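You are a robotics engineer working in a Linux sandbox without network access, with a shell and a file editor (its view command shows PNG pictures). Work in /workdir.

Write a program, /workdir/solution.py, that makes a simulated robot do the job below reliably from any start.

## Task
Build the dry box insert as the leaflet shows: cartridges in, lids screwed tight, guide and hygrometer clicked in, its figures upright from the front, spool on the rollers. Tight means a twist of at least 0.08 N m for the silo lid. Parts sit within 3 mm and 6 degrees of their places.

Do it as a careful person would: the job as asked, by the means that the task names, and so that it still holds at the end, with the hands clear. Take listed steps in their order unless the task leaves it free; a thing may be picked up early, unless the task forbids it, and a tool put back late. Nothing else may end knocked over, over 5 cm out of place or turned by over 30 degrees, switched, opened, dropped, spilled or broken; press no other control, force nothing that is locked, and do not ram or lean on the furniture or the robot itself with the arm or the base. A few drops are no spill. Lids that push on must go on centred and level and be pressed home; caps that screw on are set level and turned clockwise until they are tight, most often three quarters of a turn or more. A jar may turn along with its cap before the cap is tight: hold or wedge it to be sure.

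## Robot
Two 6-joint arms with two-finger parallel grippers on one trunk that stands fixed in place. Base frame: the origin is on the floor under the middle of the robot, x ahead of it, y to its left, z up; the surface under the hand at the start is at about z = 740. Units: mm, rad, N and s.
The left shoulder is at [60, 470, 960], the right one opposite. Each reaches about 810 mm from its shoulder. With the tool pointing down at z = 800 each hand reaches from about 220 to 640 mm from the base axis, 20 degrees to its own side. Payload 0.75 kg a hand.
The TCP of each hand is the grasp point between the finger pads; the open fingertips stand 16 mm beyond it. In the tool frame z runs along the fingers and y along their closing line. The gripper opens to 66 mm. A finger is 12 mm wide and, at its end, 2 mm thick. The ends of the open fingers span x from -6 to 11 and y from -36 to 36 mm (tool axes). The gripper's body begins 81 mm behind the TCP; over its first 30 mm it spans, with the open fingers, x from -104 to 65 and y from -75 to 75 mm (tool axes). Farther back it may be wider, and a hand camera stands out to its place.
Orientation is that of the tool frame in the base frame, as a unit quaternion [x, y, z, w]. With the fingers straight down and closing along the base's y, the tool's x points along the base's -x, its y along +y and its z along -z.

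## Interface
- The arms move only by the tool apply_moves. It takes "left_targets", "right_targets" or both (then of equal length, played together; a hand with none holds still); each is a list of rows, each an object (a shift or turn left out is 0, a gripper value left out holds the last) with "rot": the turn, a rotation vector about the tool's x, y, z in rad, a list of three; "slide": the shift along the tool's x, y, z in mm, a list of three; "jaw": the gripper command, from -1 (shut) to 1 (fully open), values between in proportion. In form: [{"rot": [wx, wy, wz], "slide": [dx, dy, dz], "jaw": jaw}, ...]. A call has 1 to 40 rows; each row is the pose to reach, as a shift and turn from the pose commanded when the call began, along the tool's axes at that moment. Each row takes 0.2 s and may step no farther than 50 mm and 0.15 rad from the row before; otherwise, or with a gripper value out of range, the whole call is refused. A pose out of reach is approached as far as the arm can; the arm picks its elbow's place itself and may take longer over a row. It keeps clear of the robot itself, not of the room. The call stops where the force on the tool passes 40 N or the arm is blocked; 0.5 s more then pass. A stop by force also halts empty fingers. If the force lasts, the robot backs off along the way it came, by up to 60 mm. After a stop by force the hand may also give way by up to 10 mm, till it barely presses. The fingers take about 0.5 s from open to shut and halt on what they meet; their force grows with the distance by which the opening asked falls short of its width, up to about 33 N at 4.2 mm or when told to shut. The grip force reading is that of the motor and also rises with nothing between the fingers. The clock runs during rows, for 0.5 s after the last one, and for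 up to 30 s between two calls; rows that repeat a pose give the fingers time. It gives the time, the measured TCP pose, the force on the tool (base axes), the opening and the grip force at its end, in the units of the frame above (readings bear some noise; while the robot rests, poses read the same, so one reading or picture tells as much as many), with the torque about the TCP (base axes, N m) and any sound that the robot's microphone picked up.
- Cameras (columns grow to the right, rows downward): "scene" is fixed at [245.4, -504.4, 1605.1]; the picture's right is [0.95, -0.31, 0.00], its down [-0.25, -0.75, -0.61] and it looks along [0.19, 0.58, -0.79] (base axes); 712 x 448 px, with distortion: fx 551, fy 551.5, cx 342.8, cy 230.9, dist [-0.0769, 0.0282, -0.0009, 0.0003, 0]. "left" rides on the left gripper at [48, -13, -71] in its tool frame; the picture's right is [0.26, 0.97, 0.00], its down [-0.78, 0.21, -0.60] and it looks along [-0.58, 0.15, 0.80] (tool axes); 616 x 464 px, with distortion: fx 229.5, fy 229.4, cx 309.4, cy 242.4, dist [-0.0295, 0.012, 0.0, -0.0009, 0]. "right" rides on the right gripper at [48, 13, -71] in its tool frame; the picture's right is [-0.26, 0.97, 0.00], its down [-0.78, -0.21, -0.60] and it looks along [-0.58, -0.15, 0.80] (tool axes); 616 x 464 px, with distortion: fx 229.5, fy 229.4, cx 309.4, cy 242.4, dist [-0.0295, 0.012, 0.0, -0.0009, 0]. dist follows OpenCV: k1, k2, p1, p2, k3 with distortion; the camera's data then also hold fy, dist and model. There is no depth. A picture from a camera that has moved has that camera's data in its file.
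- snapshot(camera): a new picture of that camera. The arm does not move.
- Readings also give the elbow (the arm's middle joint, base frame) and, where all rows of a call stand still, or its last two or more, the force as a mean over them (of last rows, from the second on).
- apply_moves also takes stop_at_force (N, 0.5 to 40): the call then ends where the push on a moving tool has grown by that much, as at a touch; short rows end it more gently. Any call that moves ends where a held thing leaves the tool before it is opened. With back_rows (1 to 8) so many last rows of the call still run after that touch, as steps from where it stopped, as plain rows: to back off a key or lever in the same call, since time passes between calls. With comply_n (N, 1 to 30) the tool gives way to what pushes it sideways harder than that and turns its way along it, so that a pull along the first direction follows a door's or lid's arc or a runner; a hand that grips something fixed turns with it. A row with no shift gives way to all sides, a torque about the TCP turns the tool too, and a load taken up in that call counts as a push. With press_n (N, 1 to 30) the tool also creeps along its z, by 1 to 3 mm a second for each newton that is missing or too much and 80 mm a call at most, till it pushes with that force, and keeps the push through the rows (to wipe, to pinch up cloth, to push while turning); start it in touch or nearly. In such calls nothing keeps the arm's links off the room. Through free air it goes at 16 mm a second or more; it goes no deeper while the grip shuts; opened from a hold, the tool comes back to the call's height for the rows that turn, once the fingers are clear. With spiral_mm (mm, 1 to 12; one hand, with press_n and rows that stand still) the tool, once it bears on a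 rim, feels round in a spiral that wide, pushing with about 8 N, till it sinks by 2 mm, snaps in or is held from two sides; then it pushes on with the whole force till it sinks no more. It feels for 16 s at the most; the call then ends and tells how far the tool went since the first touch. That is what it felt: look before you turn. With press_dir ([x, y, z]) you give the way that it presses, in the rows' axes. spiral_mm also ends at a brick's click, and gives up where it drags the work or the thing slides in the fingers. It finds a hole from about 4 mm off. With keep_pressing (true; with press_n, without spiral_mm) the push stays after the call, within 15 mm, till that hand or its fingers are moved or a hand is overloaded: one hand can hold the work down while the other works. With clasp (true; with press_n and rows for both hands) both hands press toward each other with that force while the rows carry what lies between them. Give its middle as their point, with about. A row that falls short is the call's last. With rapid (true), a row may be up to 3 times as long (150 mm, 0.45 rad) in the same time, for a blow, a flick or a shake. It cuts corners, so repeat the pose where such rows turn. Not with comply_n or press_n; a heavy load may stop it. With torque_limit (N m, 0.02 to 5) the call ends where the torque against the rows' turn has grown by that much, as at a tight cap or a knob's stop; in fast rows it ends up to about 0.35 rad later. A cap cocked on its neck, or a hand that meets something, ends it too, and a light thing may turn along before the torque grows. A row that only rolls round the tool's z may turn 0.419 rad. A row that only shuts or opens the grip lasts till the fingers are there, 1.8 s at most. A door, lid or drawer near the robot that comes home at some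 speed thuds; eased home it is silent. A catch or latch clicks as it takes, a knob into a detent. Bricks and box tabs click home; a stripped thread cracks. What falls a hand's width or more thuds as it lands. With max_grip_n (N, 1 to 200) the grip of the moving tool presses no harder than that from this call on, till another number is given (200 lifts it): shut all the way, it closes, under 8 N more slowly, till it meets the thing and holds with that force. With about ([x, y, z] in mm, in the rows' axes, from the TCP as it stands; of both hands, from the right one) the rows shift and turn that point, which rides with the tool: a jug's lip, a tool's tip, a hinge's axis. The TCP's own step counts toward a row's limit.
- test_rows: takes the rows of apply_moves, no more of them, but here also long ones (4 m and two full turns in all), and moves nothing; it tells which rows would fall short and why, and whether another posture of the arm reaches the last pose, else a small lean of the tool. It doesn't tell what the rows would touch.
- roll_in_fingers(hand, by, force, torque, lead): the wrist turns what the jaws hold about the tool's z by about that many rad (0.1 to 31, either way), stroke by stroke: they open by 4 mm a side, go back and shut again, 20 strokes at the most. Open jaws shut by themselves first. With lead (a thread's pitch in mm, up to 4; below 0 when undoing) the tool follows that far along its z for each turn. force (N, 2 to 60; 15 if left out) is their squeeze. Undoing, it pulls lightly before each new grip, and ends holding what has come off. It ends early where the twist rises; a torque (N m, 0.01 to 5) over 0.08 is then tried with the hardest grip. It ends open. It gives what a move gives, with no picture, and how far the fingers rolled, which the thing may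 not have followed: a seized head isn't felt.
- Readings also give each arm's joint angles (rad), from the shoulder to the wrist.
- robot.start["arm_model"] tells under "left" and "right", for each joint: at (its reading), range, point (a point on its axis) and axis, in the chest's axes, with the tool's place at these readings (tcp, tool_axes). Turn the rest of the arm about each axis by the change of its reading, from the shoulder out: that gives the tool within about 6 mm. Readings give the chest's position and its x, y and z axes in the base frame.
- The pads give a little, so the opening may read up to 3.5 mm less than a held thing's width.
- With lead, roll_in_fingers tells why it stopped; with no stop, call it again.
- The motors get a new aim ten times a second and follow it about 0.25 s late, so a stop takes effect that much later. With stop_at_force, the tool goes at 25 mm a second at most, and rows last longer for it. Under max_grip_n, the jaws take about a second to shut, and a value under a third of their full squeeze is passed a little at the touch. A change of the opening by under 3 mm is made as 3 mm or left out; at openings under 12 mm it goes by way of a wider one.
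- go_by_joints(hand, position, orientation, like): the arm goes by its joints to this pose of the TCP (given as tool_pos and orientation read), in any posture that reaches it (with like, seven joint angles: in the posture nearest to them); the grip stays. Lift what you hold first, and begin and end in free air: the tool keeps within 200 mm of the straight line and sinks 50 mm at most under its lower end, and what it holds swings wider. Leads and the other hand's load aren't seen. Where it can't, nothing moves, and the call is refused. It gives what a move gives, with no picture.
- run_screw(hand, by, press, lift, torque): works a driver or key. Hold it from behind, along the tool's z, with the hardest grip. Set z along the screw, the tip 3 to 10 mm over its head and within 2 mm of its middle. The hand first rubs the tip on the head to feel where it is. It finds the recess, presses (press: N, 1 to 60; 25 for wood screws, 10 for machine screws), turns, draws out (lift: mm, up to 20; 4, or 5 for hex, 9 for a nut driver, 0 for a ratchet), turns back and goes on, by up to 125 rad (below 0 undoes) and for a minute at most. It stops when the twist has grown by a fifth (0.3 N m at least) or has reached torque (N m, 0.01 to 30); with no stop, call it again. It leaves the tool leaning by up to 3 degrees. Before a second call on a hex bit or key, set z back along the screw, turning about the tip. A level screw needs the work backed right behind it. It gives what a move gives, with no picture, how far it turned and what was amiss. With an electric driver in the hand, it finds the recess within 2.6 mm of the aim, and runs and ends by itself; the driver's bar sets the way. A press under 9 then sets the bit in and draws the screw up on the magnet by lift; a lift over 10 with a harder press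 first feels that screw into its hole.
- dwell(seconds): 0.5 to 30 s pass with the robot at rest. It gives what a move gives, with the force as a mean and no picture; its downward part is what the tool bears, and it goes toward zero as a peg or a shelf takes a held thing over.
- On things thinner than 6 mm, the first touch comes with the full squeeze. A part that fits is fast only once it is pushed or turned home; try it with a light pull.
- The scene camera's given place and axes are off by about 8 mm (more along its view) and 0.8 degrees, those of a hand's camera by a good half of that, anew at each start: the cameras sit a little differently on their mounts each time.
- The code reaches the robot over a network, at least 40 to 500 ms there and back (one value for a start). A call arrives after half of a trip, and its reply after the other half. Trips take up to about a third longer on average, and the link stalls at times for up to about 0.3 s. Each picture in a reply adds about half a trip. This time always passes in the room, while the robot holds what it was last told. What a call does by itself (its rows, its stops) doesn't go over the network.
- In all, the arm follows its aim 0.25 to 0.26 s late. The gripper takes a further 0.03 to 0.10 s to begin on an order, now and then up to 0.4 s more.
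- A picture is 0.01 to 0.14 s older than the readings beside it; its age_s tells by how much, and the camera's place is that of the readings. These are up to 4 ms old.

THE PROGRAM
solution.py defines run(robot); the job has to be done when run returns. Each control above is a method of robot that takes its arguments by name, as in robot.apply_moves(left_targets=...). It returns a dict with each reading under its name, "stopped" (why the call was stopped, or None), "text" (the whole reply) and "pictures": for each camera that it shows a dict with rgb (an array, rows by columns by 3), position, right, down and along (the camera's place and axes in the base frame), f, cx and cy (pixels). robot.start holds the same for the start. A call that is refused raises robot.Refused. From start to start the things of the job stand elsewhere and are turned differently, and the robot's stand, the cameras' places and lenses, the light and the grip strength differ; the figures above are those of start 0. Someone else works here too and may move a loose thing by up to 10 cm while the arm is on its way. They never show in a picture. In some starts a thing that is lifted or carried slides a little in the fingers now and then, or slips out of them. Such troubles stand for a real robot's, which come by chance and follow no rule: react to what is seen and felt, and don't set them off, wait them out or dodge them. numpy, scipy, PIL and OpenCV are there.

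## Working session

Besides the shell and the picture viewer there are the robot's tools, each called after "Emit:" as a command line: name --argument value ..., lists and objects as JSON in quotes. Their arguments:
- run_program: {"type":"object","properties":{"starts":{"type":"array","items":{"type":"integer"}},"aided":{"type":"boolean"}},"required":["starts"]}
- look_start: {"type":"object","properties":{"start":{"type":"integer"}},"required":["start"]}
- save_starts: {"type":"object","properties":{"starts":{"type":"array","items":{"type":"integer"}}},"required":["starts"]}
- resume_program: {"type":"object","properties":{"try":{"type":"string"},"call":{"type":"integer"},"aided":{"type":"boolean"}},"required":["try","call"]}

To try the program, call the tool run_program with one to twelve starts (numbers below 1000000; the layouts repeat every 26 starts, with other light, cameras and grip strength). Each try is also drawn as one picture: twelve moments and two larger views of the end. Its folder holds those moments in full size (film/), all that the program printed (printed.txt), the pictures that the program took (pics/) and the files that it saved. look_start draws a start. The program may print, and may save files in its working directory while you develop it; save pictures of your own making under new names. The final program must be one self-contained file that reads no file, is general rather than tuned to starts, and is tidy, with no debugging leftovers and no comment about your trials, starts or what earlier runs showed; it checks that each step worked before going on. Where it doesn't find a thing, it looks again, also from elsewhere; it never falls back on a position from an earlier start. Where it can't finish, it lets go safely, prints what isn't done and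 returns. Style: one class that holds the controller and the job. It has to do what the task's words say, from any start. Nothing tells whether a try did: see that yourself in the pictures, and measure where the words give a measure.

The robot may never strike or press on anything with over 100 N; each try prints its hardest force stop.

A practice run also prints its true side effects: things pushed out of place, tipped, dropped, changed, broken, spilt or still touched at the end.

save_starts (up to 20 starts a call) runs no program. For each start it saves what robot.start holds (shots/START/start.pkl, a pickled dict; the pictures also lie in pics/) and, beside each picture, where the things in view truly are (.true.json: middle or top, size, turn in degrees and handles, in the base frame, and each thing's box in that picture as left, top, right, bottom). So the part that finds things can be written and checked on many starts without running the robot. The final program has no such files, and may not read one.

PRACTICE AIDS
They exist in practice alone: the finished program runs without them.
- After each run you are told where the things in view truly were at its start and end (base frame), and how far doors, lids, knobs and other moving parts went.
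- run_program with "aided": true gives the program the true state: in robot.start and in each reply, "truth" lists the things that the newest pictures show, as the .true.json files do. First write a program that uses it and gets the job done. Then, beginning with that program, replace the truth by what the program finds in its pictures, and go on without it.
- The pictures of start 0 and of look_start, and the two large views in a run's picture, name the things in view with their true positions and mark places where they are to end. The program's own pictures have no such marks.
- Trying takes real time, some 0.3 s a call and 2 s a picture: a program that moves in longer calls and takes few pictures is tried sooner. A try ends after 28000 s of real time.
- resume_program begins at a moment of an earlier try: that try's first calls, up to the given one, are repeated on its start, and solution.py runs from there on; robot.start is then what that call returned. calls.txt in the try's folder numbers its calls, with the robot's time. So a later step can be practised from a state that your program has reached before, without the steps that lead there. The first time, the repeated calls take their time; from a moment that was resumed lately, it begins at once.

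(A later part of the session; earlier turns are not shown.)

Emit:
run_program --starts '[1012,1013,1014,1015,1016,1017,1018,1019,1020,1021,1022,1023]' --aided true

```text
start 1012: the program ran to its end; ended at 658 s after 329 calls; force stops 0; side effects: none; picture: runs/042_start1012/film.png
truly, at the start (base frame, mm): insert chassis middle [443.0, 46.0, 762.0], turned 147.0 degrees; spool roller middle [466.0, 392.0, 760.0], turned 3.0 degrees; spool roller middle [482.0, 321.0, 757.0], turned -78.0 degrees; desiccant cartridge middle [469.0, -155.0, 767.0], turned -68.0 degrees; desiccant cartridge middle [405.0, -200.0, 767.0], turned 170.0 degrees; sample spool middle [575.0, 327.0, 815.0], turned -90.0 degrees; silo lid middle [562.0, -141.0, 754.0], turned -83.0 degrees; silo lid middle [533.0, -229.0, 754.0], turned -166.0 degrees; hygrometer middle [668.0, -197.0, 750.0], turned -159.0 degrees; filament guide middle [463.0, 444.0, 785.0], turned -87.0 degrees
truly, at the end (base frame, mm): insert chassis middle [334.0, -17.0, 762.0], turned -36.0 degrees; spool roller middle [398.0, -29.0, 762.0], turned -126.0 degrees; spool roller middle [332.0, 18.0, 762.0], turned -126.0 degrees; sample spool middle [365.0, -5.0, 832.0], turned 144.0 degrees; silo lid middle [445.0, -63.0, 790.0], turned -83.0 degrees; silo lid middle [284.0, 52.0, 790.0], turned -34.0 degrees; filament guide middle [246.0, 80.0, 786.0], turned -35.0 degrees; roller rest middle [469.0, 388.0, 750.0], turned -85.0 degrees; spool chock middle [575.0, 327.0, 752.0], turned -90.0 degrees
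The insert is built.

start 1013: the program ran to its end; ended at 659 s after 350 calls; force stops 0; side effects: none; picture: runs/042_start1013/film.png
truly, at the start (base frame, mm): insert chassis middle [512.0, -12.0, 762.0], turned 6.0 degrees; spool roller middle [344.0, 182.0, 760.0], turned 15.0 degrees; spool roller middle [358.0, 129.0, 760.0], turned 15.0 degrees; desiccant cartridge middle [451.0, -132.0, 767.0], turned -93.0 degrees; desiccant cartridge middle [380.0, -257.0, 767.0], turned -129.0 degrees; sample spool middle [589.0, 312.0, 815.0], turned -110.0 degrees; silo lid middle [582.0, -172.0, 754.0], turned -99.0 degrees; silo lid middle [510.0, -228.0, 754.0], turned -82.0 degrees; hygrometer middle [664.0, -210.0, 750.0], turned -26.0 degrees; filament guide middle [330.0, 232.0, 785.0], turned -75.0 degrees; roller rest middle [345.0, 176.0, 750.0], turned -75.0 degrees; spool chock middle [589.0, 312.0, 752.0], turned -110.0 degrees
truly, at the end (base frame, mm): insert chassis middle [339.0, -73.0, 762.0], turned -25.0 degrees; spool roller middle [331.0, -40.0, 762.0], turned -115.0 degrees; spool roller middle [404.0, -73.0, 762.0], turned -115.0 degrees; sample spool middle [367.0, -56.0, 832.0], turned 155.0 degrees; silo lid middle [457.0, -98.0, 790.0], turned -100.0 degrees; silo lid middle [278.0, -15.0, 790.0], turned 57.0 degrees; filament guide middle [235.0, 5.0, 786.0], turned -25.0 degrees; roller rest middle [344.0, 178.0, 750.0], turned -75.0 degrees; spool chock middle [589.0, 312.0, 752.0], turned -109.0 degrees
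The insert is built.

start 1014: the program ran to its end; ended at 712 s after 348 calls; force stops 0; side effects: none; picture: runs/042_start1014/film.png
truly, at the start (base frame, mm): insert chassis middle [383.0, -19.0, 762.0], turned 171.0 degrees; spool roller middle [487.0, 314.0, 760.0], turned -3.0 degrees; spool roller middle [487.0, 246.0, 759.0], turned 135.0 degrees; desiccant cartridge middle [605.0, -23.0, 767.0], turned 155.0 degrees; desiccant cartridge middle [373.0, -190.0, 767.0], turned -77.0 degrees; sample spool middle [617.0, 385.0, 815.0], turned -112.0 degrees; silo lid middle [506.0, -173.0, 754.0], turned -112.0 degrees; silo lid middle [622.0, -282.0, 754.0], turned -86.0 degrees; hygrometer middle [653.0, -200.0, 750.0], turned -33.0 degrees; filament guide middle [490.0, 366.0, 785.0], turned -93.0 degrees; roller rest middle [487.0, 308.0, 750.0], turned -93.0 degrees
truly, at the end (base frame, mm): insert chassis middle [335.0, -57.0, 762.0], turned -35.0 degrees; spool roller middle [332.0, -23.0, 762.0], turned -125.0 degrees; spool roller middle [399.0, -68.0, 762.0], turned 55.0 degrees; sample spool middle [366.0, -45.0, 832.0], turned 145.0 degrees; silo lid middle [284.0, 11.0, 790.0], turned 29.0 degrees; silo lid middle [447.0, -102.0, 790.0], turned -71.0 degrees; filament guide middle [246.0, 38.0, 786.0], turned -35.0 degrees; roller rest middle [487.0, 308.0, 750.0], turned -93.0 degrees; spool chock middle [616.0, 385.0, 752.0], turned -112.0 degrees
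The insert is built.

start 1015: the program ran to its end; ended at 720 s after 332 calls; force stops 0; side effects: none; picture: runs/042_start1015/film.png
truly, at the start (base frame, mm): insert chassis middle [468.0, -37.0, 762.0], turned 22.0 degrees; spool roller middle [516.0, 236.0, 760.0], turned 26.0 degrees; spool roller middle [540.0, 186.0, 760.0], turned 26.0 degrees; desiccant cartridge middle [500.0, -205.0, 767.0], turned -91.0 degrees; desiccant cartridge middle [525.0, -304.0, 767.0], turned -123.0 degrees; sample spool middle [673.0, 336.0, 815.0], turned -94.0 degrees; silo lid middle [561.0, -199.0, 754.0], turned 100.0 degrees; silo lid middle [600.0, -334.0, 754.0], turned 61.0 degrees; hygrometer middle [715.0, -229.0, 750.0], turned -83.0 degrees; filament guide middle [494.0, 283.0, 785.0], turned -64.0 degrees; roller rest middle [519.0, 230.0, 750.0], turned -64.0 degrees
truly, at the end (base frame, mm): insert chassis middle [332.0, -35.0, 762.0], turned -37.0 degrees; sample spool middle [363.0, -24.0, 832.0], turned 143.0 degrees; filament guide middle [246.0, 63.0, 786.0], turned -37.0 degrees; roller rest middle [517.0, 233.0, 750.0], turned -64.0 degrees
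The insert is built.

start 1016: the program ran to its end; ended at 672 s after 348 calls; force stops 0; side effects: none; picture: runs/042_start1016/film.png
truly, at the start (base frame, mm): insert chassis middle [436.0, -102.0, 762.0], turned -96.0 degrees; spool roller middle [455.0, 213.0, 760.0], turned -33.0 degrees; spool roller middle [426.0, 167.0, 760.0], turned -33.0 degrees; desiccant cartridge middle [607.0, -177.0, 767.0], turned 163.0 degrees; desiccant cartridge middle [453.0, -361.0, 767.0], turned -25.0 degrees; sample spool middle [715.0, 94.0, 815.0], turned -102.0 degrees; silo lid middle [674.0, -225.0, 754.0], turned -124.0 degrees; silo lid middle [553.0, -416.0, 754.0], turned -48.0 degrees; hygrometer middle [680.0, -357.0, 750.0], turned -28.0 degrees; filament guide middle [484.0, 257.0, 785.0], turned -123.0 degrees; roller rest middle [452.0, 208.0, 750.0], turned -123.0 degrees
truly, at the end (base frame, mm): insert chassis middle [344.0, -47.0, 762.0], turned -29.0 degrees; spool roller middle [338.0, -12.0, 762.0], turned -119.0 degrees; spool roller middle [409.0, -52.0, 762.0], turned -119.0 degrees; sample spool middle [373.0, -33.0, 832.0], turned 151.0 degrees; silo lid middle [460.0, -81.0, 790.0], turned -137.0 degrees; silo lid middle [287.0, 16.0, 790.0], turned 132.0 degrees; filament guide middle [246.0, 39.0, 786.0], turned 151.0 degrees; roller rest middle [451.0, 210.0, 750.0], turned -122.0 degrees
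The insert is built.

start 1017: the program ran to its end; ended at 874 s after 383 calls; force stops 0; side effects: none; picture: runs/042_start1017/film.png
truly, at the start (base frame, mm): insert chassis middle [574.0, 6.0, 762.0], turned 169.0 degrees; spool roller middle [500.0, 255.0, 760.0], turned 37.0 degrees; spool roller middle [533.0, 211.0, 760.0], turned 37.0 degrees; desiccant cartridge middle [558.0, -142.0, 767.0], turned -92.0 degrees; desiccant cartridge middle [359.0, -201.0, 767.0], turned -112.0 degrees; sample spool middle [696.0, 248.0, 815.0], turned -69.0 degrees; silo lid middle [601.0, -218.0, 754.0], turned -27.0 degrees; silo lid middle [631.0, -335.0, 754.0], turned -129.0 degrees; hygrometer middle [686.0, -188.0, 750.0], turned -55.0 degrees; filament guide middle [468.0, 296.0, 785.0], turned -53.0 degrees; roller rest middle [503.0, 250.0, 750.0], turned -53.0 degrees
truly, at the end (base frame, mm): insert chassis middle [345.0, -28.0, 762.0], turned -32.0 degrees; spool roller middle [341.0, 6.0, 762.0], turned -122.0 degrees; spool roller middle [409.0, -37.0, 762.0], turned -122.0 degrees; sample spool middle [375.0, -16.0, 832.0], turned 147.0 degrees; silo lid middle [291.0, 38.0, 790.0], turned 125.0 degrees; hygrometer middle [338.0, -73.0, 755.0], turned -32.0 degrees; filament guide middle [251.0, 63.0, 786.0], turned -32.0 degrees; roller rest middle [501.0, 253.0, 750.0], turned -52.0 degrees
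The insert is built.

start 1018: the program ran to its end; ended at 705 s after 341 calls; force stops 0; side effects: none; picture: runs/042_start1018/film.png
truly, at the start (base frame, mm): insert chassis middle [445.0, 104.0, 762.0], turned -159.0 degrees; spool roller middle [377.0, 341.0, 760.0], turned 31.0 degrees; spool roller middle [405.0, 294.0, 760.0], turned 31.0 degrees; desiccant cartridge middle [582.0, -75.0, 767.0], turned 34.0 degrees; desiccant cartridge middle [468.0, -124.0, 767.0], turned -85.0 degrees; sample spool middle [710.0, 365.0, 815.0], turned -109.0 degrees; silo lid middle [564.0, -137.0, 754.0], turned -90.0 degrees; silo lid middle [467.0, -195.0, 754.0], turned -92.0 degrees; hygrometer middle [635.0, -202.0, 750.0], turned -20.0 degrees; filament guide middle [350.0, 386.0, 785.0], turned -59.0 degrees; roller rest middle [380.0, 336.0, 750.0], turned -59.0 degrees
truly, at the end (base frame, mm): insert chassis middle [328.0, -14.0, 762.0], turned -46.0 degrees; spool roller middle [332.0, 21.0, 762.0], turned -136.0 degrees; spool roller middle [389.0, -37.0, 762.0], turned -136.0 degrees; sample spool middle [360.0, -8.0, 832.0], turned 134.0 degrees; silo lid middle [430.0, -79.0, 790.0], turned -106.0 degrees; silo lid middle [291.0, 62.0, 790.0], turned 39.0 degrees; hygrometer middle [312.0, -56.0, 755.0], turned -46.0 degrees; filament guide middle [258.0, 96.0, 786.0], turned -45.0 degrees; roller rest middle [379.0, 337.0, 750.0], turned -59.0 degrees
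The insert is built.

start 1019: the program ran to its end; ended at 697 s after 341 calls; force stops 0; side effects: none; picture: runs/042_start1019/film.png
truly, at the start (base frame, mm): insert chassis middle [466.0, -110.0, 762.0], turned 170.0 degrees; spool roller middle [439.0, 241.0, 760.0], turned -34.0 degrees; spool roller middle [409.0, 195.0, 760.0], turned -34.0 degrees; desiccant cartridge middle [490.0, -238.0, 767.0], turned -98.0 degrees; desiccant cartridge middle [490.0, -319.0, 767.0], turned -75.0 degrees; sample spool middle [610.0, 145.0, 815.0], turned -113.0 degrees; silo lid middle [581.0, -256.0, 754.0], turned -113.0 degrees; silo lid middle [667.0, -356.0, 754.0], turned -68.0 degrees; hygrometer middle [673.0, -259.0, 750.0], turned 163.0 degrees; filament guide middle [468.0, 284.0, 785.0], turned -124.0 degrees; roller rest middle [436.0, 236.0, 750.0], turned -124.0 degrees
truly, at the end (base frame, mm): insert chassis middle [352.0, -43.0, 762.0], turned -37.0 degrees; spool roller middle [351.0, -8.0, 762.0], turned -127.0 degrees; spool roller middle [415.0, -56.0, 762.0], turned -127.0 degrees; sample spool middle [383.0, -33.0, 832.0], turned 144.0 degrees; silo lid middle [303.0, 27.0, 790.0], turned 28.0 degrees; silo lid middle [462.0, -91.0, 790.0], turned -45.0 degrees; filament guide middle [266.0, 54.0, 786.0], turned 144.0 degrees; roller rest middle [435.0, 239.0, 750.0], turned -123.0 degrees
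The insert is built.

start 1020: the program ran to its end; ended at 659 s after 307 calls; force stops 0; side effects: none; picture: runs/042_start1020/film.png
truly, at the start (base frame, mm): insert chassis middle [488.0, 6.0, 762.0], turned -129.0 degrees; spool roller middle [556.0, 322.0, 760.0], turned 24.0 degrees; spool roller middle [579.0, 272.0, 760.0], turned 24.0 degrees; desiccant cartridge middle [450.0, -218.0, 767.0], turned -89.0 degrees; desiccant cartridge middle [506.0, -298.0, 767.0], turned -88.0 degrees; sample spool middle [717.0, 240.0, 815.0], turned -83.0 degrees; silo lid middle [533.0, -194.0, 754.0], turned -62.0 degrees; silo lid middle [583.0, -292.0, 754.0], turned -80.0 degrees; hygrometer middle [688.0, -233.0, 750.0], turned -79.0 degrees; filament guide middle [535.0, 370.0, 785.0], turned -66.0 degrees
truly, at the end (base frame, mm): insert chassis middle [327.0, -30.0, 762.0], turned -40.0 degrees; spool roller middle [328.0, 5.0, 762.0], turned -130.0 degrees; spool roller middle [390.0, -48.0, 762.0], turned 50.0 degrees; sample spool middle [359.0, -21.0, 832.0], turned 140.0 degrees; silo lid middle [434.0, -86.0, 790.0], turned -153.0 degrees; silo lid middle [283.0, 43.0, 790.0], turned 64.0 degrees; hygrometer middle [315.0, -73.0, 755.0], turned -39.0 degrees; filament guide middle [248.0, 73.0, 786.0], turned -40.0 degrees; roller rest middle [558.0, 317.0, 750.0], turned -66.0 degrees
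The insert is built.

start 1021: the program ran to its end; ended at 690 s after 326 calls; force stops 0; side effects: none; picture: runs/042_start1021/film.png
truly, at the start (base frame, mm): insert chassis middle [366.0, 13.0, 762.0], turned -30.0 degrees; spool roller middle [428.0, 308.0, 760.0], turned -2.0 degrees; spool roller middle [426.0, 253.0, 760.0], turned -2.0 degrees; desiccant cartridge middle [417.0, -193.0, 767.0], turned -106.0 degrees; desiccant cartridge middle [489.0, -229.0, 767.0], turned -76.0 degrees; sample spool middle [641.0, 314.0, 815.0], turned -98.0 degrees; silo lid middle [563.0, -184.0, 754.0], turned -64.0 degrees; silo lid middle [662.0, -282.0, 754.0], turned 139.0 degrees; hygrometer middle [623.0, -102.0, 750.0], turned 34.0 degrees; filament guide middle [429.0, 360.0, 785.0], turned -92.0 degrees; roller rest middle [427.0, 302.0, 750.0], turned -92.0 degrees
truly, at the end (base frame, mm): insert chassis middle [344.0, -28.0, 762.0], turned -31.0 degrees; spool roller middle [339.0, 6.0, 762.0], turned -121.0 degrees; spool roller middle [409.0, -35.0, 762.0], turned -121.0 degrees; sample spool middle [374.0, -14.0, 832.0], turned 149.0 degrees; silo lid middle [289.0, 37.0, 790.0], turned 79.0 degrees; silo lid middle [459.0, -65.0, 790.0], turned 166.0 degrees; hygrometer middle [339.0, -73.0, 755.0], turned -31.0 degrees; filament guide middle [249.0, 61.0, 786.0], turned -31.0 degrees; roller rest middle [425.0, 305.0, 750.0], turned -92.0 degrees
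The insert is built.

start 1022: the program ran to its end; ended at 686 s after 326 calls; force stops 0; side effects: none; picture: runs/042_start1022/film.png
truly, at the start (base frame, mm): insert chassis middle [535.0, -41.0, 762.0], turned 16.0 degrees; spool roller middle [376.0, 238.0, 760.0], turned -21.0 degrees; spool roller middle [357.0, 186.0, 760.0], turned -21.0 degrees; desiccant cartridge middle [462.0, -261.0, 767.0], turned -121.0 degrees; desiccant cartridge middle [402.0, -230.0, 767.0], turned -109.0 degrees; sample spool middle [605.0, 293.0, 815.0], turned -94.0 degrees; silo lid middle [581.0, -199.0, 754.0], turned -102.0 degrees; silo lid middle [593.0, -291.0, 754.0], turned -93.0 degrees; hygrometer middle [666.0, -243.0, 750.0], turned -63.0 degrees; filament guide middle [395.0, 287.0, 785.0], turned -111.0 degrees; roller rest middle [374.0, 232.0, 750.0], turned -111.0 degrees
truly, at the end (base frame, mm): insert chassis middle [330.0, -21.0, 762.0], turned -33.0 degrees; spool roller middle [327.0, 13.0, 762.0], turned -123.0 degrees; spool roller middle [394.0, -31.0, 762.0], turned -123.0 degrees; sample spool middle [360.0, -10.0, 832.0], turned 147.0 degrees; silo lid middle [443.0, -63.0, 790.0], turned 166.0 degrees; silo lid middle [278.0, 45.0, 790.0], turned 56.0 degrees; filament guide middle [239.0, 71.0, 786.0], turned -33.0 degrees; roller rest middle [374.0, 232.0, 750.0], turned -110.0 degrees; spool chock middle [605.0, 293.0, 752.0], turned -94.0 degrees
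The insert is built.

start 1023: the program ran to its end; ended at 791 s after 375 calls; force stops 0; side effects: none; picture: runs/042_start1023/film.png
truly, at the start (base frame, mm): insert chassis middle [370.0, 14.0, 762.0], turned -99.0 degrees; spool roller middle [470.0, 306.0, 760.0], turned 23.0 degrees; spool roller middle [492.0, 256.0, 760.0], turned 23.0 degrees; desiccant cartridge middle [522.0, -136.0, 767.0], turned -76.0 degrees; desiccant cartridge middle [477.0, -259.0, 767.0], turned -92.0 degrees; sample spool middle [617.0, 222.0, 815.0], turned -92.0 degrees; silo lid middle [601.0, -210.0, 754.0], turned 10.0 degrees; silo lid middle [680.0, -198.0, 754.0], turned 177.0 degrees; hygrometer middle [672.0, -120.0, 750.0], turned -72.0 degrees; filament guide middle [450.0, 354.0, 785.0], turned -67.0 degrees; roller rest middle [473.0, 301.0, 750.0], turned -67.0 degrees; spool chock middle [617.0, 222.0, 752.0], turned -92.0 degrees
truly, at the end (base frame, mm): insert chassis middle [336.0, -93.0, 762.0], turned -1.0 degrees; spool roller middle [315.0, -65.0, 762.0], turned -91.0 degrees; spool roller middle [396.0, -66.0, 762.0], turned -91.0 degrees; sample spool middle [355.0, -66.0, 832.0], turned 179.0 degrees; silo lid middle [256.0, -65.0, 790.0], turned -80.0 degrees; silo lid middle [454.0, -67.0, 790.0], turned -153.0 degrees; hygrometer middle [354.0, -134.0, 755.0], turned 0.0 degrees; filament guide middle [209.0, -64.0, 786.0], turned -1.0 degrees; roller rest middle [472.0, 302.0, 750.0], turned -67.0 degrees
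The insert is built.
```

```bash
cd /workdir && cat ts.py; python3 ts.py 042 8 | cut -c1-260; python3 t_slide4.py 042
```

```text
# usage: ts.py runprefix  -> the notable lines of each trace
import sys,glob,re
for d in sorted(glob.glob(f'runs/{sys.argv[1]}*')):
    try: L=open(d+'/trace.txt').read().splitlines()
    except OSError: continue
    print('==',d[5:],' '.join(re.sub(r'\s+',' ',l[4:].replace('TRUE','')) for l in L if l.startswith('END')))
    step=''; n=0
    for l in L:
        s=re.sub(r'\s+',' ',l.strip())
        if s.startswith('BUILD'): step=s.split()[1][:4]
        if (('-> False' in s and not (s.startswith('see_chassis') and not step)) or s.startswith(('PRINT S','PRINT N','PRINT The h','HEAVE','SET_DOWN','LOSE','Trace')) or (s.startswith('press') and ' 8 ' in s)
            or (s.startswith('SAID') and 'snap' not in s and 'torque grew' not in s) or (s.startswith('DRAG') and step)):
            n+=1
            if n<=int((sys.argv+[14])[2]): print('  ',step,s[:150])
== 042_start1012 roller [40.3 0.9 22. ] y-90 t7 [-40.7 0.1 22. ] y-90 t7 cartridge  lid [98.3 1. 36. ] y-47 t0 [-99.5 -0.6 36. ] y2 t0 hygrometer [ 0.1 -67.9 5. ] y-2 t0 guide [-146.7 -0.3 5. ] y1 t0 spool [-0.5 0.9 92. ] y90 t90
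   roll pick -> False open 33.7 pitch 10
   lid SET_DOWN right #185 t383
   hygr see v67 hygrometer@[ 670. -200. 744.] -> False 0.08/11 TRUTH [710.0, -236.0, 750.0] tilt 0
   hygr LOSE right hygrometer@[ 670. -200. 744.] #239 t508
   hygr lose -> False
   hygr pick -> False open 60.4 pitch 30
   guid lower left [-146. 0. 5.] 5 -> False [-0.1 -1.2 11.1] F[-2. 4. 18.]
   guid press left 8 -> None [-147. -1. 6.] F[ 0. 1. 10.]
== 042_start1013 roller [-39.7 -0.5 22. ] y-90 t36 [40.4 0.5 22. ] y-90 t38 cartridge  lid [99. 0.2 36. ] y-75 t0 [-98.3 -0.2 36. ] y82 t0 hygrometer [ 0.5 -67.8 5. ] y1 t0 guide [-145.7 -0.3 5. ] y-0 t0 spool [-0.3 0.2 92. ] y90 t90
   lid see_chassis v55 -> False 0.15/58 [0. 0. 0.]
   lid SET_DOWN right #192 t376
   lid tighten -> False roll -1.75 F[ 2. 2. 15.]
   hygr pick -> False open 60.5 pitch 30
   guid lower left [-146. 0. 5.] 5 -> False [ 0.8 -1.8 10.1] F[ 1. -0. 14.]
   guid SAID the left tool went since the first touch: [-0.7, 1.9, -8.7] | stopped in row 6 (left hand): it sank and bears again, or is held from two sides; t
   guid press left 8 -> None [-146. 0. 6.] F[ 1. -1. 9.]
== 042_start1014 roller [-40.5 -0.9 22. ] y-90 t22 [40.2 0.7 22. ] y90 t8 cartridge  lid [-99.3 -0.6 36. ] y64 t0 [99.1 0.4 36. ] y-36 t0 hygrometer [ 0.2 -67.6 5. ] y0 t0 guide [-145.9 -0.2 5. ] y0 t0 spool [ 0. 0.6 92. ] y90 t90
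   lid see_chassis v55 -> False 0.10/32 [0. 0. 0.]
   lid see_chassis v55 [ 97. -67. 196.] -> False 0.75/254 [0. 0. 0.]
   lid DRAG right [96. 1. 44.] 37 .. #187 t401
   lid SET_DOWN right #208 t439
   guid lower left [-146. 0. 5.] 5 -> False [ 0.4 -0.9 9.7] F[ 1. -1. 13.]
   guid SAID the left tool went since the first touch: [0.5, 0.9, -8.0] | stopped in row 6 (left hand): it sank and bears again, or is held from two sides; th
   guid press left 8 -> None [-146. -0. 7.] F[-0. 0. 9.]
== 042_start1015 roller [-40.4 0.4 22. ] y-90 t22 [40.2 -0.3 22. ] y90 t8 cartridge  lid [98.8 0.1 36. ] y47 t0 [-99. 0. 36.] y-112 t0 hygrometer [ -0. -68.2 5. ] y-0 t0 guide [-146.2 -0.5 5. ] y-0 t0 spool [-0.4 0.4 92. ] y90 t90
   lid SAID the right tool went since the first touch: [-3.0, -2.1, -6.0]
   lid press right 8 -> None [-99. -3. 38.] F[ 0. 1. 10.]
   lid tighten -> False roll -1.36 F[-1. -5. 9.]
   lid SAID right hand out of reach, approached as far as the arm can: row 1 (row 1: the arm can't take that pose from this posture; short by 0.0 mm and 0.05
   hygr lower right [ 0. -68. 5.] 1 -> False [2.7 1.3 6.6] F[ -9. -13. 17.]
   hygr SAID the right tool went since the first touch: [-1.7, -2.8, -5.0] | stopped in row 6 (right hand): it sank and bears again, or is held from two sides
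   hygr press right 8 -> None [ 1. -68. 7.] F[-3. -3. 9.]
   guid lower left [-146. 0. 5.] 3 -> False [ 0.5 -0.9 8.9] F[-1. 2. 17.]
== 042_start1016 roller [-40.7 0.7 22. ] y-90 t22 [40.8 0.1 22. ] y-90 t37 cartridge  lid [99.4 -0.5 36. ] y-108 t0 [-98.9 0.5 36. ] y161 t0 hygrometer [ -0.2 -68.3 5. ] y-0 t0 guide [-145.9 0.7 5. ] y180 t0 spool [ 0.1 -0.7 92. ] y90 t90
   cart see v43 cartridge@[ 615. -176. 739.] -> False 0.00/0 TRUTH [529.0, -227.0, 767.0] tilt 0
   cart LOSE right cartridge@[ 615. -176. 739.] #122 t224
   cart lose -> False
   cart pick -> False open 52.2 pitch 20
   lid SET_DOWN right #195 t389
   spoo HEAVE left #315 t608
== 042_start1017 roller [-39.9 -0.3 22. ] y-90 t22 [40.5 -0.7 22. ] y-90 t7 cartridge  lid [98.5 -1. 36. ] y-11 t0 [-99.3 0.4 36. ] y157 t0 hygrometer [ -0.6 -68.9 5. ] y0 t0 guide [-146.4 0.4 5. ] y0 t0 spool [ 0.6 -0.9 92. ] y89 t90
   lid SET_DOWN right #149 t333
   lid tighten -> False roll -0.96 F[-1. 0. 9.]
   lid tighten -> False roll -1.36 F[-1. -0. 8.]
   lid SET_DOWN right #240 t551
   guid lower left [-146. 0. 5.] 5 -> False [ 0.3 -0.4 9.9] F[-0. 2. 12.]
   guid SAID the left tool went since the first touch: [-1.3, 1.5, -8.7] | stopped in row 6 (left hand): it sank and bears again, or is held from two sides; t
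   guid press left 8 -> None [-148. 0. 6.] F[-1. 2. 10.]
== 042_start1018 roller [-40.9 0.2 22. ] y-90 t38 [40.4 0.9 22. ] y-90 t7 cartridge  lid [99.1 1.2 36. ] y-60 t0 [-98.9 -0.8 36. ] y85 t0 hygrometer [ 0.6 -67.7 5. ] y0 t0 guide [-146.3 -0.9 5. ] y1 t0 spool [-0.6 0.2 92. ] y90 t90
   lid SET_DOWN right #190 t410
   guid see v75 guide@[342. 391. 743.] -> False 0.42/25 TRUTH [349.0, 386.0, 785.0] tilt 0
   guid LOSE left guide@[342. 391. 743.] #278 t598
   guid lose -> False
   guid pick -> False open 40.1 pitch 10
   guid lower left [-146. 0. 5.] 3 -> False [ 0.8 -0.7 9.1] F[-2. 3. 15.]
   guid SAID the left tool went since the first touch: [-0.2, -0.7, -8.9] | stopped in row 6 (left hand): it sank and bears again, or is held from two sides; 
   guid press left 8 -> None [-146. -0. 5.] F[-1. 2. 9.]
== 042_start1019 roller [-40.4 0.4 22. ] y-90 t21 [39.6 0.5 22. ] y-90 t7 cartridge  lid [-99.8 -0.6 36. ] y65 t0 [98.2 0.9 36. ] y-8 t0 hygrometer [ -0. -68.2 5. ] y2 t0 guide [-145.6 -1.3 5. ] y-179 t0 spool [ 0.2 -0.4 92. ] y91 t90
   roll lower left [40. 0. 22.] 9 -> False [ 2.6 -2.5 13.7] F[ 1. -2. 2.]
   roll SAID left hand out of reach, approached as far as the arm can: row 6 (row 6: joint 2 at its end (1 is at the shoulder); short by 0.0 mm and 0.0 rad) |
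   roll press left 8 -> None [43. 1. 21.] F[-2. 2. 10.]
   lid SET_DOWN right #184 t390
   spoo DRAG right [ 40. -34. 30.] 32 .. #287 t612
== 042_start1020 roller [-40.2 0.5 22. ] y-90 t20 [41.3 -0.3 22. ] y90 t23 cartridge  lid [99.5 -1.1 36. ] y-113 t0 [-99.1 0.6 36. ] y104 t0 hygrometer [ -0.1 -67.7 5. ] y1 t0 guide [-145.2 1.1 5. ] y-0 t0 spool [ 0.2 0.5 92. ] y90 t90
   guid lower left [-146. 0. 5.] 5 -> False [ 0.8 -1.7 11. ] F[ 1. -1. 17.]
   guid SAID the left tool went since the first touch: [-0.4, 0.9, -9.4] | stopped in row 6 (left hand): it sank and bears again, or is held from two sides; t
   guid press left 8 -> None [-146. -0. 6.] F[ 1. -1. 10.]
== 042_start1021 roller [-40.3 -0.4 22. ] y-90 t21 [40.8 0.5 22. ] y-90 t7 cartridge  lid [-99.1 0.4 36. ] y110 t0 [99.1 0.5 36. ] y-163 t0 hygrometer [ 0.4 -68.1 5. ] y-0 t0 guide [-145.8 0.4 5. ] y-0 t0 spool [ 0. 0.5 92. ] y90 t90
   lid SAID the right tool went since the first touch: [-2.9, -2.5, -6.4] | stopped in row 6 (right hand): it sank and bears again, or is held from two sides
   lid press right 8 -> None [-98. -4. 38.] F[-0. -0. 10.]
   lid SET_DOWN right #189 t411
== 042_start1022 roller [-39.5 -0.1 22. ] y-90 t22 [40.6 -0.5 22. ] y-90 t8 cartridge  lid [99.1 -0.7 36. ] y-161 t0 [-98.1 0. 36. ] y89 t0 hygrometer [ 0.1 -68.6 5. ] y1 t0 guide [-144.9 0.6 5. ] y-0 t0 spool [ 0.7 -1.4 92. ] y90 t90
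   cart see v34 cartridge@[ 406. -234. 741.] -> False 0.03/3 TRUTH [462.0, -261.0, 767.0] tilt 0
   cart LOSE right cartridge@[ 406. -234. 741.] #98 t201
   cart lose -> False
   cart pick -> False open 52.4 pitch 0
   hygr pick -> False open 60.6 pitch 30
== 042_start1023 roller [-40. 0.6 22. ] y-90 t23 [41. 1. 22.] y-90 t5 cartridge  lid [-99. -0.4 36. ] y-79 t0 [99. 1.1 36. ] y-152 t0 hygrometer [ 0.2 -67.7 5. ] y1 t0 guide [-146. -0.2 5. ] y-0 t0 spool [ 0. 0.3 92. ] y90 t90
   lid SET_DOWN right #154 t313
   lid SET_DOWN right #211 t459
   lid tighten -> False roll -0.70 F[-6. -6. 7.]
   hygr see v74 hygrometer@[323. -7. 740.] -> False 0.09/11 [-30. 62. 0.] TRUTH [672.0, -120.0, 750.0] tilt 0
   hygr LOSE right hygrometer@[323. -7. 740.] #279 t627
   hygr lose -> False
   hygr pick -> False open 60.8 pitch 0
   guid see_load v89 -> False 0.45/38 [-7.4 -0. 65.5] tilt 10.0
042_start1012 ['3:roller 4.2']
042_start1014 ['1:roller 4.2']
042_start1020 ['4:cartridge 4.0']
```

```bash
cd /workdir && grep -n "survey\|STAND\|DRAG\|drag\|BUILD\|LOSE\|False\|FAR\|SAID" runs/042_start1023/trace.txt | cut -c1-330; echo; sed -n '/STAND_CH/,/BUILD cart/p' runs/042_start1019/trace.txt | head -60 | cut -c1-250
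```

```text
4:  see_chassis v1 -> False 0.05/40 [0. 0. 0.]
5:  see_chassis v2 -> False 0.02/12 [0. 0. 0.]
6:  see_chassis v3 -> False 0.00/0 [0. 0. 0.]
7:  see_chassis v3 [ -61. -225.  303.] -> False 0.19/133 [0. 0. 0.]
13: survey v8 -> None 0.88/291 spool@[619. 224. 815.] guide@[449. 357. 744.] roller@[470. 309. 760.] roller@[491. 259. 760.]
14: survey v9 -> None 0.89/294 spool@[619. 226. 815.] guide@[449. 357. 744.] roller@[471. 311. 757.] roller@[493. 260. 757.]
22: survey v16 -> None 0.90/115 spool@[619. 226. 815.] guide@[449. 357. 744.] roller@[471. 311. 757.] roller@[493. 260. 757.] lid@[ 599. -214.  740.] cartridge@[ 474. -262.  740.] cartridge@[ 520. -138.  740.]
23: survey v17 -> None 0.93/118 spool@[619. 226. 815.] guide@[449. 357. 744.] roller@[471. 311. 757.] roller@[493. 260. 757.] lid@[ 599. -213.  740.] cartridge@[ 473. -262.  740.] cartridge@[ 519. -139.  740.] lid@[ 676. -203.  740.]
24: survey v18 -> None 0.91/117 spool@[619. 226. 815.] guide@[449. 357. 744.] roller@[471. 311. 757.] roller@[493. 260. 757.] lid@[ 599. -213.  740.] cartridge@[ 474. -261.  740.] cartridge@[ 520. -138.  740.] lid@[ 676. -203.  740.] hygrometer@[323.  -7. 740.]
25: STAND_CHASSIS   #44 t88
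26:  DRAG left [-99.  -0.  45.] 37 ..  #44 t88
30:  drag  -> None  [523.   19.1  29.9]
31:  DRAG right [-96.   0.  44.] 37 ..  #56 t121
35:  drag  -> None  [357.7 -70.7  -0.1]
36:BUILD roller [40.  0. 22.]  #68 t148
53:BUILD roller [-40.   0.  22.]  #88 t188
70:BUILD cartridge [-99.   0.   5.]  #107 t224
87:BUILD cartridge [99.  0.  5.]  #126 t260
104:BUILD lid [-99.   0.  36.]  #145 t297
130:  SAID stopped in row 34 (right hand): the torque grew by the amount asked; the commanded pose is now the measured one
136:  FAR right [1.4 3.2 7.8] at [253. -71. 861.]
141:BUILD lid [99.  0. 36.]  #201 t445
167:  SAID stopped in row 32 (right hand): the torque grew by the amount asked; the commanded pose is now the measured one
176:  tighten  -> False  roll -0.70 F[-6. -6.  7.]
177:  FAR right [ 3.2  2.8 13. ] at [449. -72. 865.]
179:  SAID stopped in row 18 (right hand): the torque grew by the amount asked; the commanded pose is now the measured one
186:  FAR right [ 1.8  2.  13.5] at [447. -73. 865.]
191:BUILD hygrometer [  0. -68.   5.]  #275 t620
193:  see v74 hygrometer@[323.  -7. 740.] -> False 0.09/11 [-30.  62.   0.] TRUTH [672.0, -120.0, 750.0] tilt 0
194:  LOSE right hygrometer@[323.  -7. 740.]  #279 t627
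195:   survey v75 -> None 1.00/92 spool@[619. 226. 815.] guide@[448. 353. 743.]
196:   survey v76 -> None 0.17/45 spool@[619. 226. 815.] guide@[448. 353. 743.]
197:   survey v77 -> None 0.18/67 spool@[619. 226. 815.] guide@[448. 353. 743.]
198:   survey v78 -> None 1.00/101 spool@[619. 226. 815.] guide@[448. 353. 743.] hygrometer@[ 669. -124.  740.]
199:  lose  -> False  
200: pick  -> False  open 60.8 pitch 0
218:  SAID heard: snap
225:BUILD guide [-146.    0.    5.]  #312 t681
232:  see_load v89 -> False 0.45/38 [-7.4 -0.  65.5] tilt 10.0
234:  see_load v90 -> False 0.48/45 [-7.4 -0.  65.5] tilt 10.0
239: SAID heard: snap
242: FAR left [  0.5   3.1 -11.8] at [210. -66. 881.]
247:BUILD spool [ 0.  0. 92.]  #335 t724

 STAND_CHASSIS   #42 t79
  DRAG right [96.  1. 44.] 37 ..  #42 t79
   see_chassis v18 -> True 0.70/293 [-0.4  0.3  0.1]
   see_chassis v19 -> True 0.65/253 [-0.   0.1  0. ]
   see_chassis v20 -> True 0.73/312 [-0.4  0.5 -0.2]
  drag  -> None  [384.6 -25.8 -41.3]
BUILD roller [40.  0. 22.]  #53 t102
 PICK left roller@[403. 196. 762.] [406. 194. 767.]  #53 t102
  see v21 roller@[403. 196. 762.] -> True 0.78/135 
  see v22 roller@[405. 198. 760.] -> True 0.88/121 
  see v23 roller@[405. 197. 760.] 2.00 0.03 -> True 0.75/99 
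 pick  -> True  open 18.6 pitch 0
 HOVER left [40.  0. 22.]  #63 t123
  see_load v24 -> True 0.82/99 [2.8 0.4 3.3] tilt 88.4
  see_chassis v24 -> True 0.71/192 [ 0.5 -0.2  0.1]
  see_load v25 -> True 0.81/97 [2.7 0.5 3.4] tilt 88.4
  see_chassis v25 -> True 0.68/155 [ 0.1  0.1 -0. ]
 lower left [40.  0. 22.] 9 -> False  [ 2.6 -2.5 13.7] F[ 1. -2.  2.]
 SAID left hand out of reach, approached as far as the arm can: row 6 (row 6: joint 2 at its end (1 is at the shoulder); short by 0.0 mm and 0.0 rad) | the left tool went since
 press left 8 -> None  [43.  1. 21.] F[-2.  2. 10.]
 FAR left [ 2.6 -5.8 18.7] at [417. -56. 836.]
 SITS left roller@[418. -54. 761.] [40.  0. 22.] 0  #72 t158
  see_chassis v26 -> True 0.68/242 [ 3.1  0.4 -0.4]
  see v26 roller@[418. -55. 762.] 3 0.10 (3 0.04) 0.58 -> True 0.78/112 [40. -0. 21.]
 sits  -> True   TRUE[39.5 -0.3 22. ] y-90 t7
BUILD roller [-40.   0.  22.]  #73 t158
 PICK left roller@[436. 244. 761.] [428. 247. 766.]  #73 t158
  see v27 roller@[436. 244. 761.] -> True 0.87/122 
  see v28 roller@[436. 245. 760.] -> True 0.84/113 
  see v29 roller@[436. 246. 761.] 2.00 0.03 -> True 0.73/97 
 pick  -> True  open 20.7 pitch 20
 HOVER left [-40.   0.  22.]  #83 t172
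  see_load v30 -> True 0.78/98 [-7.7  0.4  7.2] tilt 89.8
  see_chassis v30 -> True 0.72/325 [-0.8  0.3 -0.1]
  see_load v31 -> True 0.84/105 [-7.7  0.4  7.3] tilt 89.8
  see_chassis v31 -> True 0.78/311 [-0.1 -0.  -0. ]
 lower left [-40.   0.  22.] 9 -> True  [-0.5  1.1  7.3] F[-2.  3.  2.]
 lower left [-40.   0.  22.] 0 -> True  [ 0.3 -0.2 -0.8] F[-6.  8.  5.]
 SITS left roller@[358.  -1. 761.] [-40.   0.  22.] 0  #92 t190
  see_chassis v32 -> True 0.70/419 [-0.3  0.2  0.1]
  see v32 roller@[357.  -0. 762.] 3 0.10 (3 0.04) 0.58 -> True 0.84/127 [-40.  -1.  20.]
 sits  -> True   TRUE[-39.8  -0.4  22. ] y-90 t23 TRUE[39.5 -0.3 22. ] y-90 t7
BUILD cartridge [-99.   0.   5.]  #93 t190
 STAND_CHASSIS   #287 t612
  DRAG right [ 40. -34.  30.] 32 ..  #287 t612
   see_chassis v78 -> True 0.82/316 [0.5 0.3 0.1]
   see_chassis v79 -> True 0.74/225 [-0. -0.  0.]
   see_chassis v80 -> True 0.83/314 [ 0.3  0.2 -0. ]
  drag  -> None  [380.1 -31.6 -36.3]
 PICK left spool@[607. 144. 815.] [602. 143. 861.]  #300 t633
  see v81 spool@[607. 144. 815.] -> True 0.81/160 
  see v82 spool@[609. 148. 818.] -> True 0.78/135 
  see v83 spool@[609. 148. 817.] 2.00 0.03 -> True 0.77/103 
 pick  -> True  open 41.1 pitch 90
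 LAY_SPOOL left [ 0.  0. 92.]  #315 t654
  see_load v84 -> True 0.77/83 [  1.1 -45.9   3.9] tilt -0.6
  see_chassis v85 -> True 0.71/252 [-0.3  0.3  0. ]
  see v85 spool@[379. -31. 860.] -> True 0.84/279 [ -1.   2. 118.]
  lower left [ 0.  0. 92.] 12 -> True  [ 0.3  0.4 10.8] F[-8.  6.  1.]
  see_chassis v86 -> True 0.70/244 [-0.1 -0.  -0. ]
```

```bash
cd /workdir && cat src/h_paint.py; cat vv.py
```

```text
# ---------------------------------------------------------------- colours
# Each kind's range of brightness, of red over green and of blue over green, as logarithms relative
# to the table's own; and the height and the size of the patch that shows it.

PAINTS = {
    "chassis": ((-1.2, -0.25, 0.11), (0.1, 0.1, 0.36), 6, None),
    "roller": ((-0.35, -0.25, 0.09), (1.0, 0.1, 0.36), 22, 9),
    "cartridge": ((-1.6, 0.2, -3.0), (0.2, 1.5, -0.3), 25, 9),
    "lid": ((-1.5, -1.5, 0.5), (0.2, -0.2, 2.0), 18, 12),
    "hygrometer": ((-9.0, -0.3, -0.3), (-1.0, 0.3, 0.3), 12, 13),
    "guide": ((-2.3, -3.0, -0.7), (0.0, -0.4, 0.05), 48, 9),
    "spool": ((-9.0, -0.2, -0.3), (-0.6, 1.0, 2.0), 75, 40),
}
LOOKOUTS = ((400, 250), (570, 250), (480, 70), (480, 430), (300, 100), (660, 80), (270, 300))
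CELL = 4.0
CELLS = np.moveaxis(np.mgrid[180:790:CELL, -620:620:CELL], 0, -1)


def from_above(view, camera, height):
    """The logarithm of the picture on the cells of a level plane, and which cells show."""
    points = carry(inverse(camera), np.dstack([CELLS, np.full(CELLS.shape[:2], TABLE + height)]))
    pixels = project(view, points)
    shows = (pixels > 0).all(-1) & (pixels < view["image"].shape[1::-1]).all(-1) & (points[..., 2] > 10)
    for form, place, _ in view["cover"]:
        back = inverse(place)
        shows[shows] = ~hidden(form, back[:3, 3], carry(back, points[shows]), 3.0)
    return np.log(sample(view["image"], pixels) + 8), shows


def paint_map(view, camera, kind):
    """On the cells: 1 where the kind's colour shows, -1 where another does, 0 where nothing shows."""
    low, high, height, _ = PAINTS[kind]
    colour, shows = from_above(view, camera, height)
    if shows.any():
        colour = colour - np.median(colour[shows], 0)
    tint = np.dstack([colour.mean(-1), colour[..., 0] - colour[..., 1], colour[..., 2] - colour[..., 1]])
    return (shows * np.where(((tint > low) & (tint < high)).all(-1), 1, -1)).astype(np.float32)


def patches(view, camera, kind):
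    """The middles of the largest patches of a kind's colour."""
    paint, size = np.maximum(paint_map(view, camera, kind), 0), PAINTS[kind][3] / CELL
    dense = cv2.GaussianBlur(paint, (0, 0), size) - cv2.GaussianBlur(paint, (0, 0), 3 * size)
    peaks = (dense > 0.15) & (dense >= cv2.dilate(dense, np.ones((9, 9))))
    labels, middles = cv2.connectedComponents((dense > 0.1).astype(np.uint8))[1], []
    for peak in np.argwhere(peaks)[np.argsort(-dense[peaks])[:10]]:
        cells, middle = CELLS[labels == labels[tuple(peak)]], CELLS[tuple(peak)]
        for _ in range(3):
            middle = cells[np.linalg.norm(cells - middle, axis=1) < 1.3 * max(KINDS[kind].radius, 20)].mean(0)
        near = np.linalg.norm(camera[:3, 3] - (*middle, TABLE)) < 490
        if near and all(np.hypot(*(middle - one)) > 8 for one in middles):
            middles.append(middle)
    return middles


def chassis_guesses(view, camera):
    """The places at which the chassis' plate covers the most of its colour, the likeliest first."""
    paint = paint_map(view, camera, "chassis")
    around = np.mgrid[-200:201:CELL, -200:201:CELL].reshape(2, -1).T
    found = []
    for yaw in np.radians(np.arange(0, 360, 6)):
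        edge = plate_gaps(*(around @ rot(EZ * yaw)[:2, :2]).T)
        stencil = ((edge < 0) - 0.7 * (edge > 10) * (edge < 30)).astype(np.float32).reshape(101, 101)
        score = cv2.filter2D(paint, -1, stencil, borderType=cv2.BORDER_CONSTANT)
        found.append((score.max(), *CELLS.reshape(-1, 2)[score.argmax()], yaw))
    found = np.array(found)
    peaks = found[(found[:, 0] >= np.roll(found[:, 0], 1)) & (found[:, 0] > np.roll(found[:, 0], -1))]
    return [flat(x, y, TABLE, yaw) for _, x, y, yaw in peaks[np.argsort(-peaks[:, 0])[:3]]]


def figures_up(view, place):
    """The hygrometer's place, turned so that the large figures of its display lie toward its y."""
    band = np.array([(x, y, DISPLAY) for x in (-11, -9.5, -8, -6.5, 6.5, 8, 9.5, 11) for y in (3, 4, 5, 6)])
    upper, lower = (sample(view["image"], project(view, carry(place, band * (1, side, 1)))).mean() for side in (1, -1))
    return place if upper < lower else place @ flat(0, 0, 0, np.pi)
# usage: vv.py run cols scale idx...   (overlay with +idx)
from dev import *
from types import SimpleNamespace
D=pickle.load(open(glob.glob(f'runs/{sys.argv[1]}*')[0]+'/log.pkl','rb')); V=D['views']; F={k:m() for k,m in SHAPES.items()}; ims=[]; sc=float(sys.argv[3])
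print(len(V),''.join(v['hand'][0] for v in V))
for a in sys.argv[4:]:
    over=a.startswith('+'); i=int(a.lstrip('+')); v=dict(V[i]); v['image']=(v['rgb'] if 'rgb' in v else cv2.imdecode(v['jpg'],1)).astype(np.float32); items=[]
    v['cover']=[(fingers_shape(v['opening'])[1],inverse(v['mount']),1.5)] if v['hand']!='scene' else []
    if over:
        items=[(F[k],inverse(v['cam'])@P) for k,P,st in v['things'] if st!='held']
        if v['held']: items.append((F[v['held'][0]],inverse(v['mount'])@v['held'][1]))
    im=draw(v,items,2,flip=v['hand']!='scene'); im=cv2.resize(im,(int(616*sc),int(464*sc)),interpolation=cv2.INTER_AREA); cv2.putText(im,str(i),(5,20),0,.6,(0,255,255),2); ims.append(im)
cv2.imwrite('v/a.png',mont(ims,int(sys.argv[2])))
```

```bash
cd /workdir && python3 vv.py 042_start1023 2 1.1 18 +19 89 +89; sed -n 225,246p runs/042_start1023/trace.txt
```

```text
101 llllllllllrrrrrrrrrlllrrrllllllllllllrrrrrrrrrrrrrrrrrrrrrrrrrrrrrrrrrrrrrrrrrrrrrrrrrllllllllllrrrrr
BUILD guide [-146.    0.    5.]  #312 t681
 PICK left guide@[448. 353. 743.] [450. 349. 808.]  #312 t681
  see v86 guide@[448. 353. 743.] -> True 0.65/45 
  see v87 guide@[448. 354. 743.] -> True 0.80/57 
  see v88 guide@[448. 353. 743.] 2.00 0.03 -> True 0.74/57 
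 pick  -> True  open 19.0 pitch 10
 HOVER left [-146.    0.    5.]  #323 t701
  see_load v89 -> False 0.45/38 [-7.4 -0.  65.5] tilt 10.0
  see_chassis v89 -> True 0.66/137 [ 0.1  0.5 -0.2]
  see_load v90 -> False 0.48/45 [-7.4 -0.  65.5] tilt 10.0
  see_chassis v90 -> True 0.57/95 [ 0. -0. -0.]
 lower left [-146.    0.    5.] 5 -> True  [-0.9  0.5  4.5] F[0. 0. 2.]
 lower left [-146.    0.    5.] 3 -> True  [-1.1  1.2  1.1] F[-1.  2.  7.]
 press left 14 -> None  [-147.   -0.    6.] F[ 0.  1. 14.]
 SAID heard: snap
 press left 18 -> None  [-147.   -1.    5.] F[ 0.  2. 19.]
 click left -> None  True F[ 0.  2. 19.]
 FAR left [  0.5   3.1 -11.8] at [210. -66. 881.]
 SITS left guide@[205. -67. 745.] [-146.    0.    5.] 3  #334 t724
  see_chassis v91 -> True 0.66/144 [0.1 0.8 0.1]
  see v91 guide@[206. -65. 746.] 3 0.10 (3 0.04) 0.42 -> True 0.44/31 [-146.   -0.    5.]
 sits  -> True   TRUE[-146.    -0.2    5. ] y-0 t0
```

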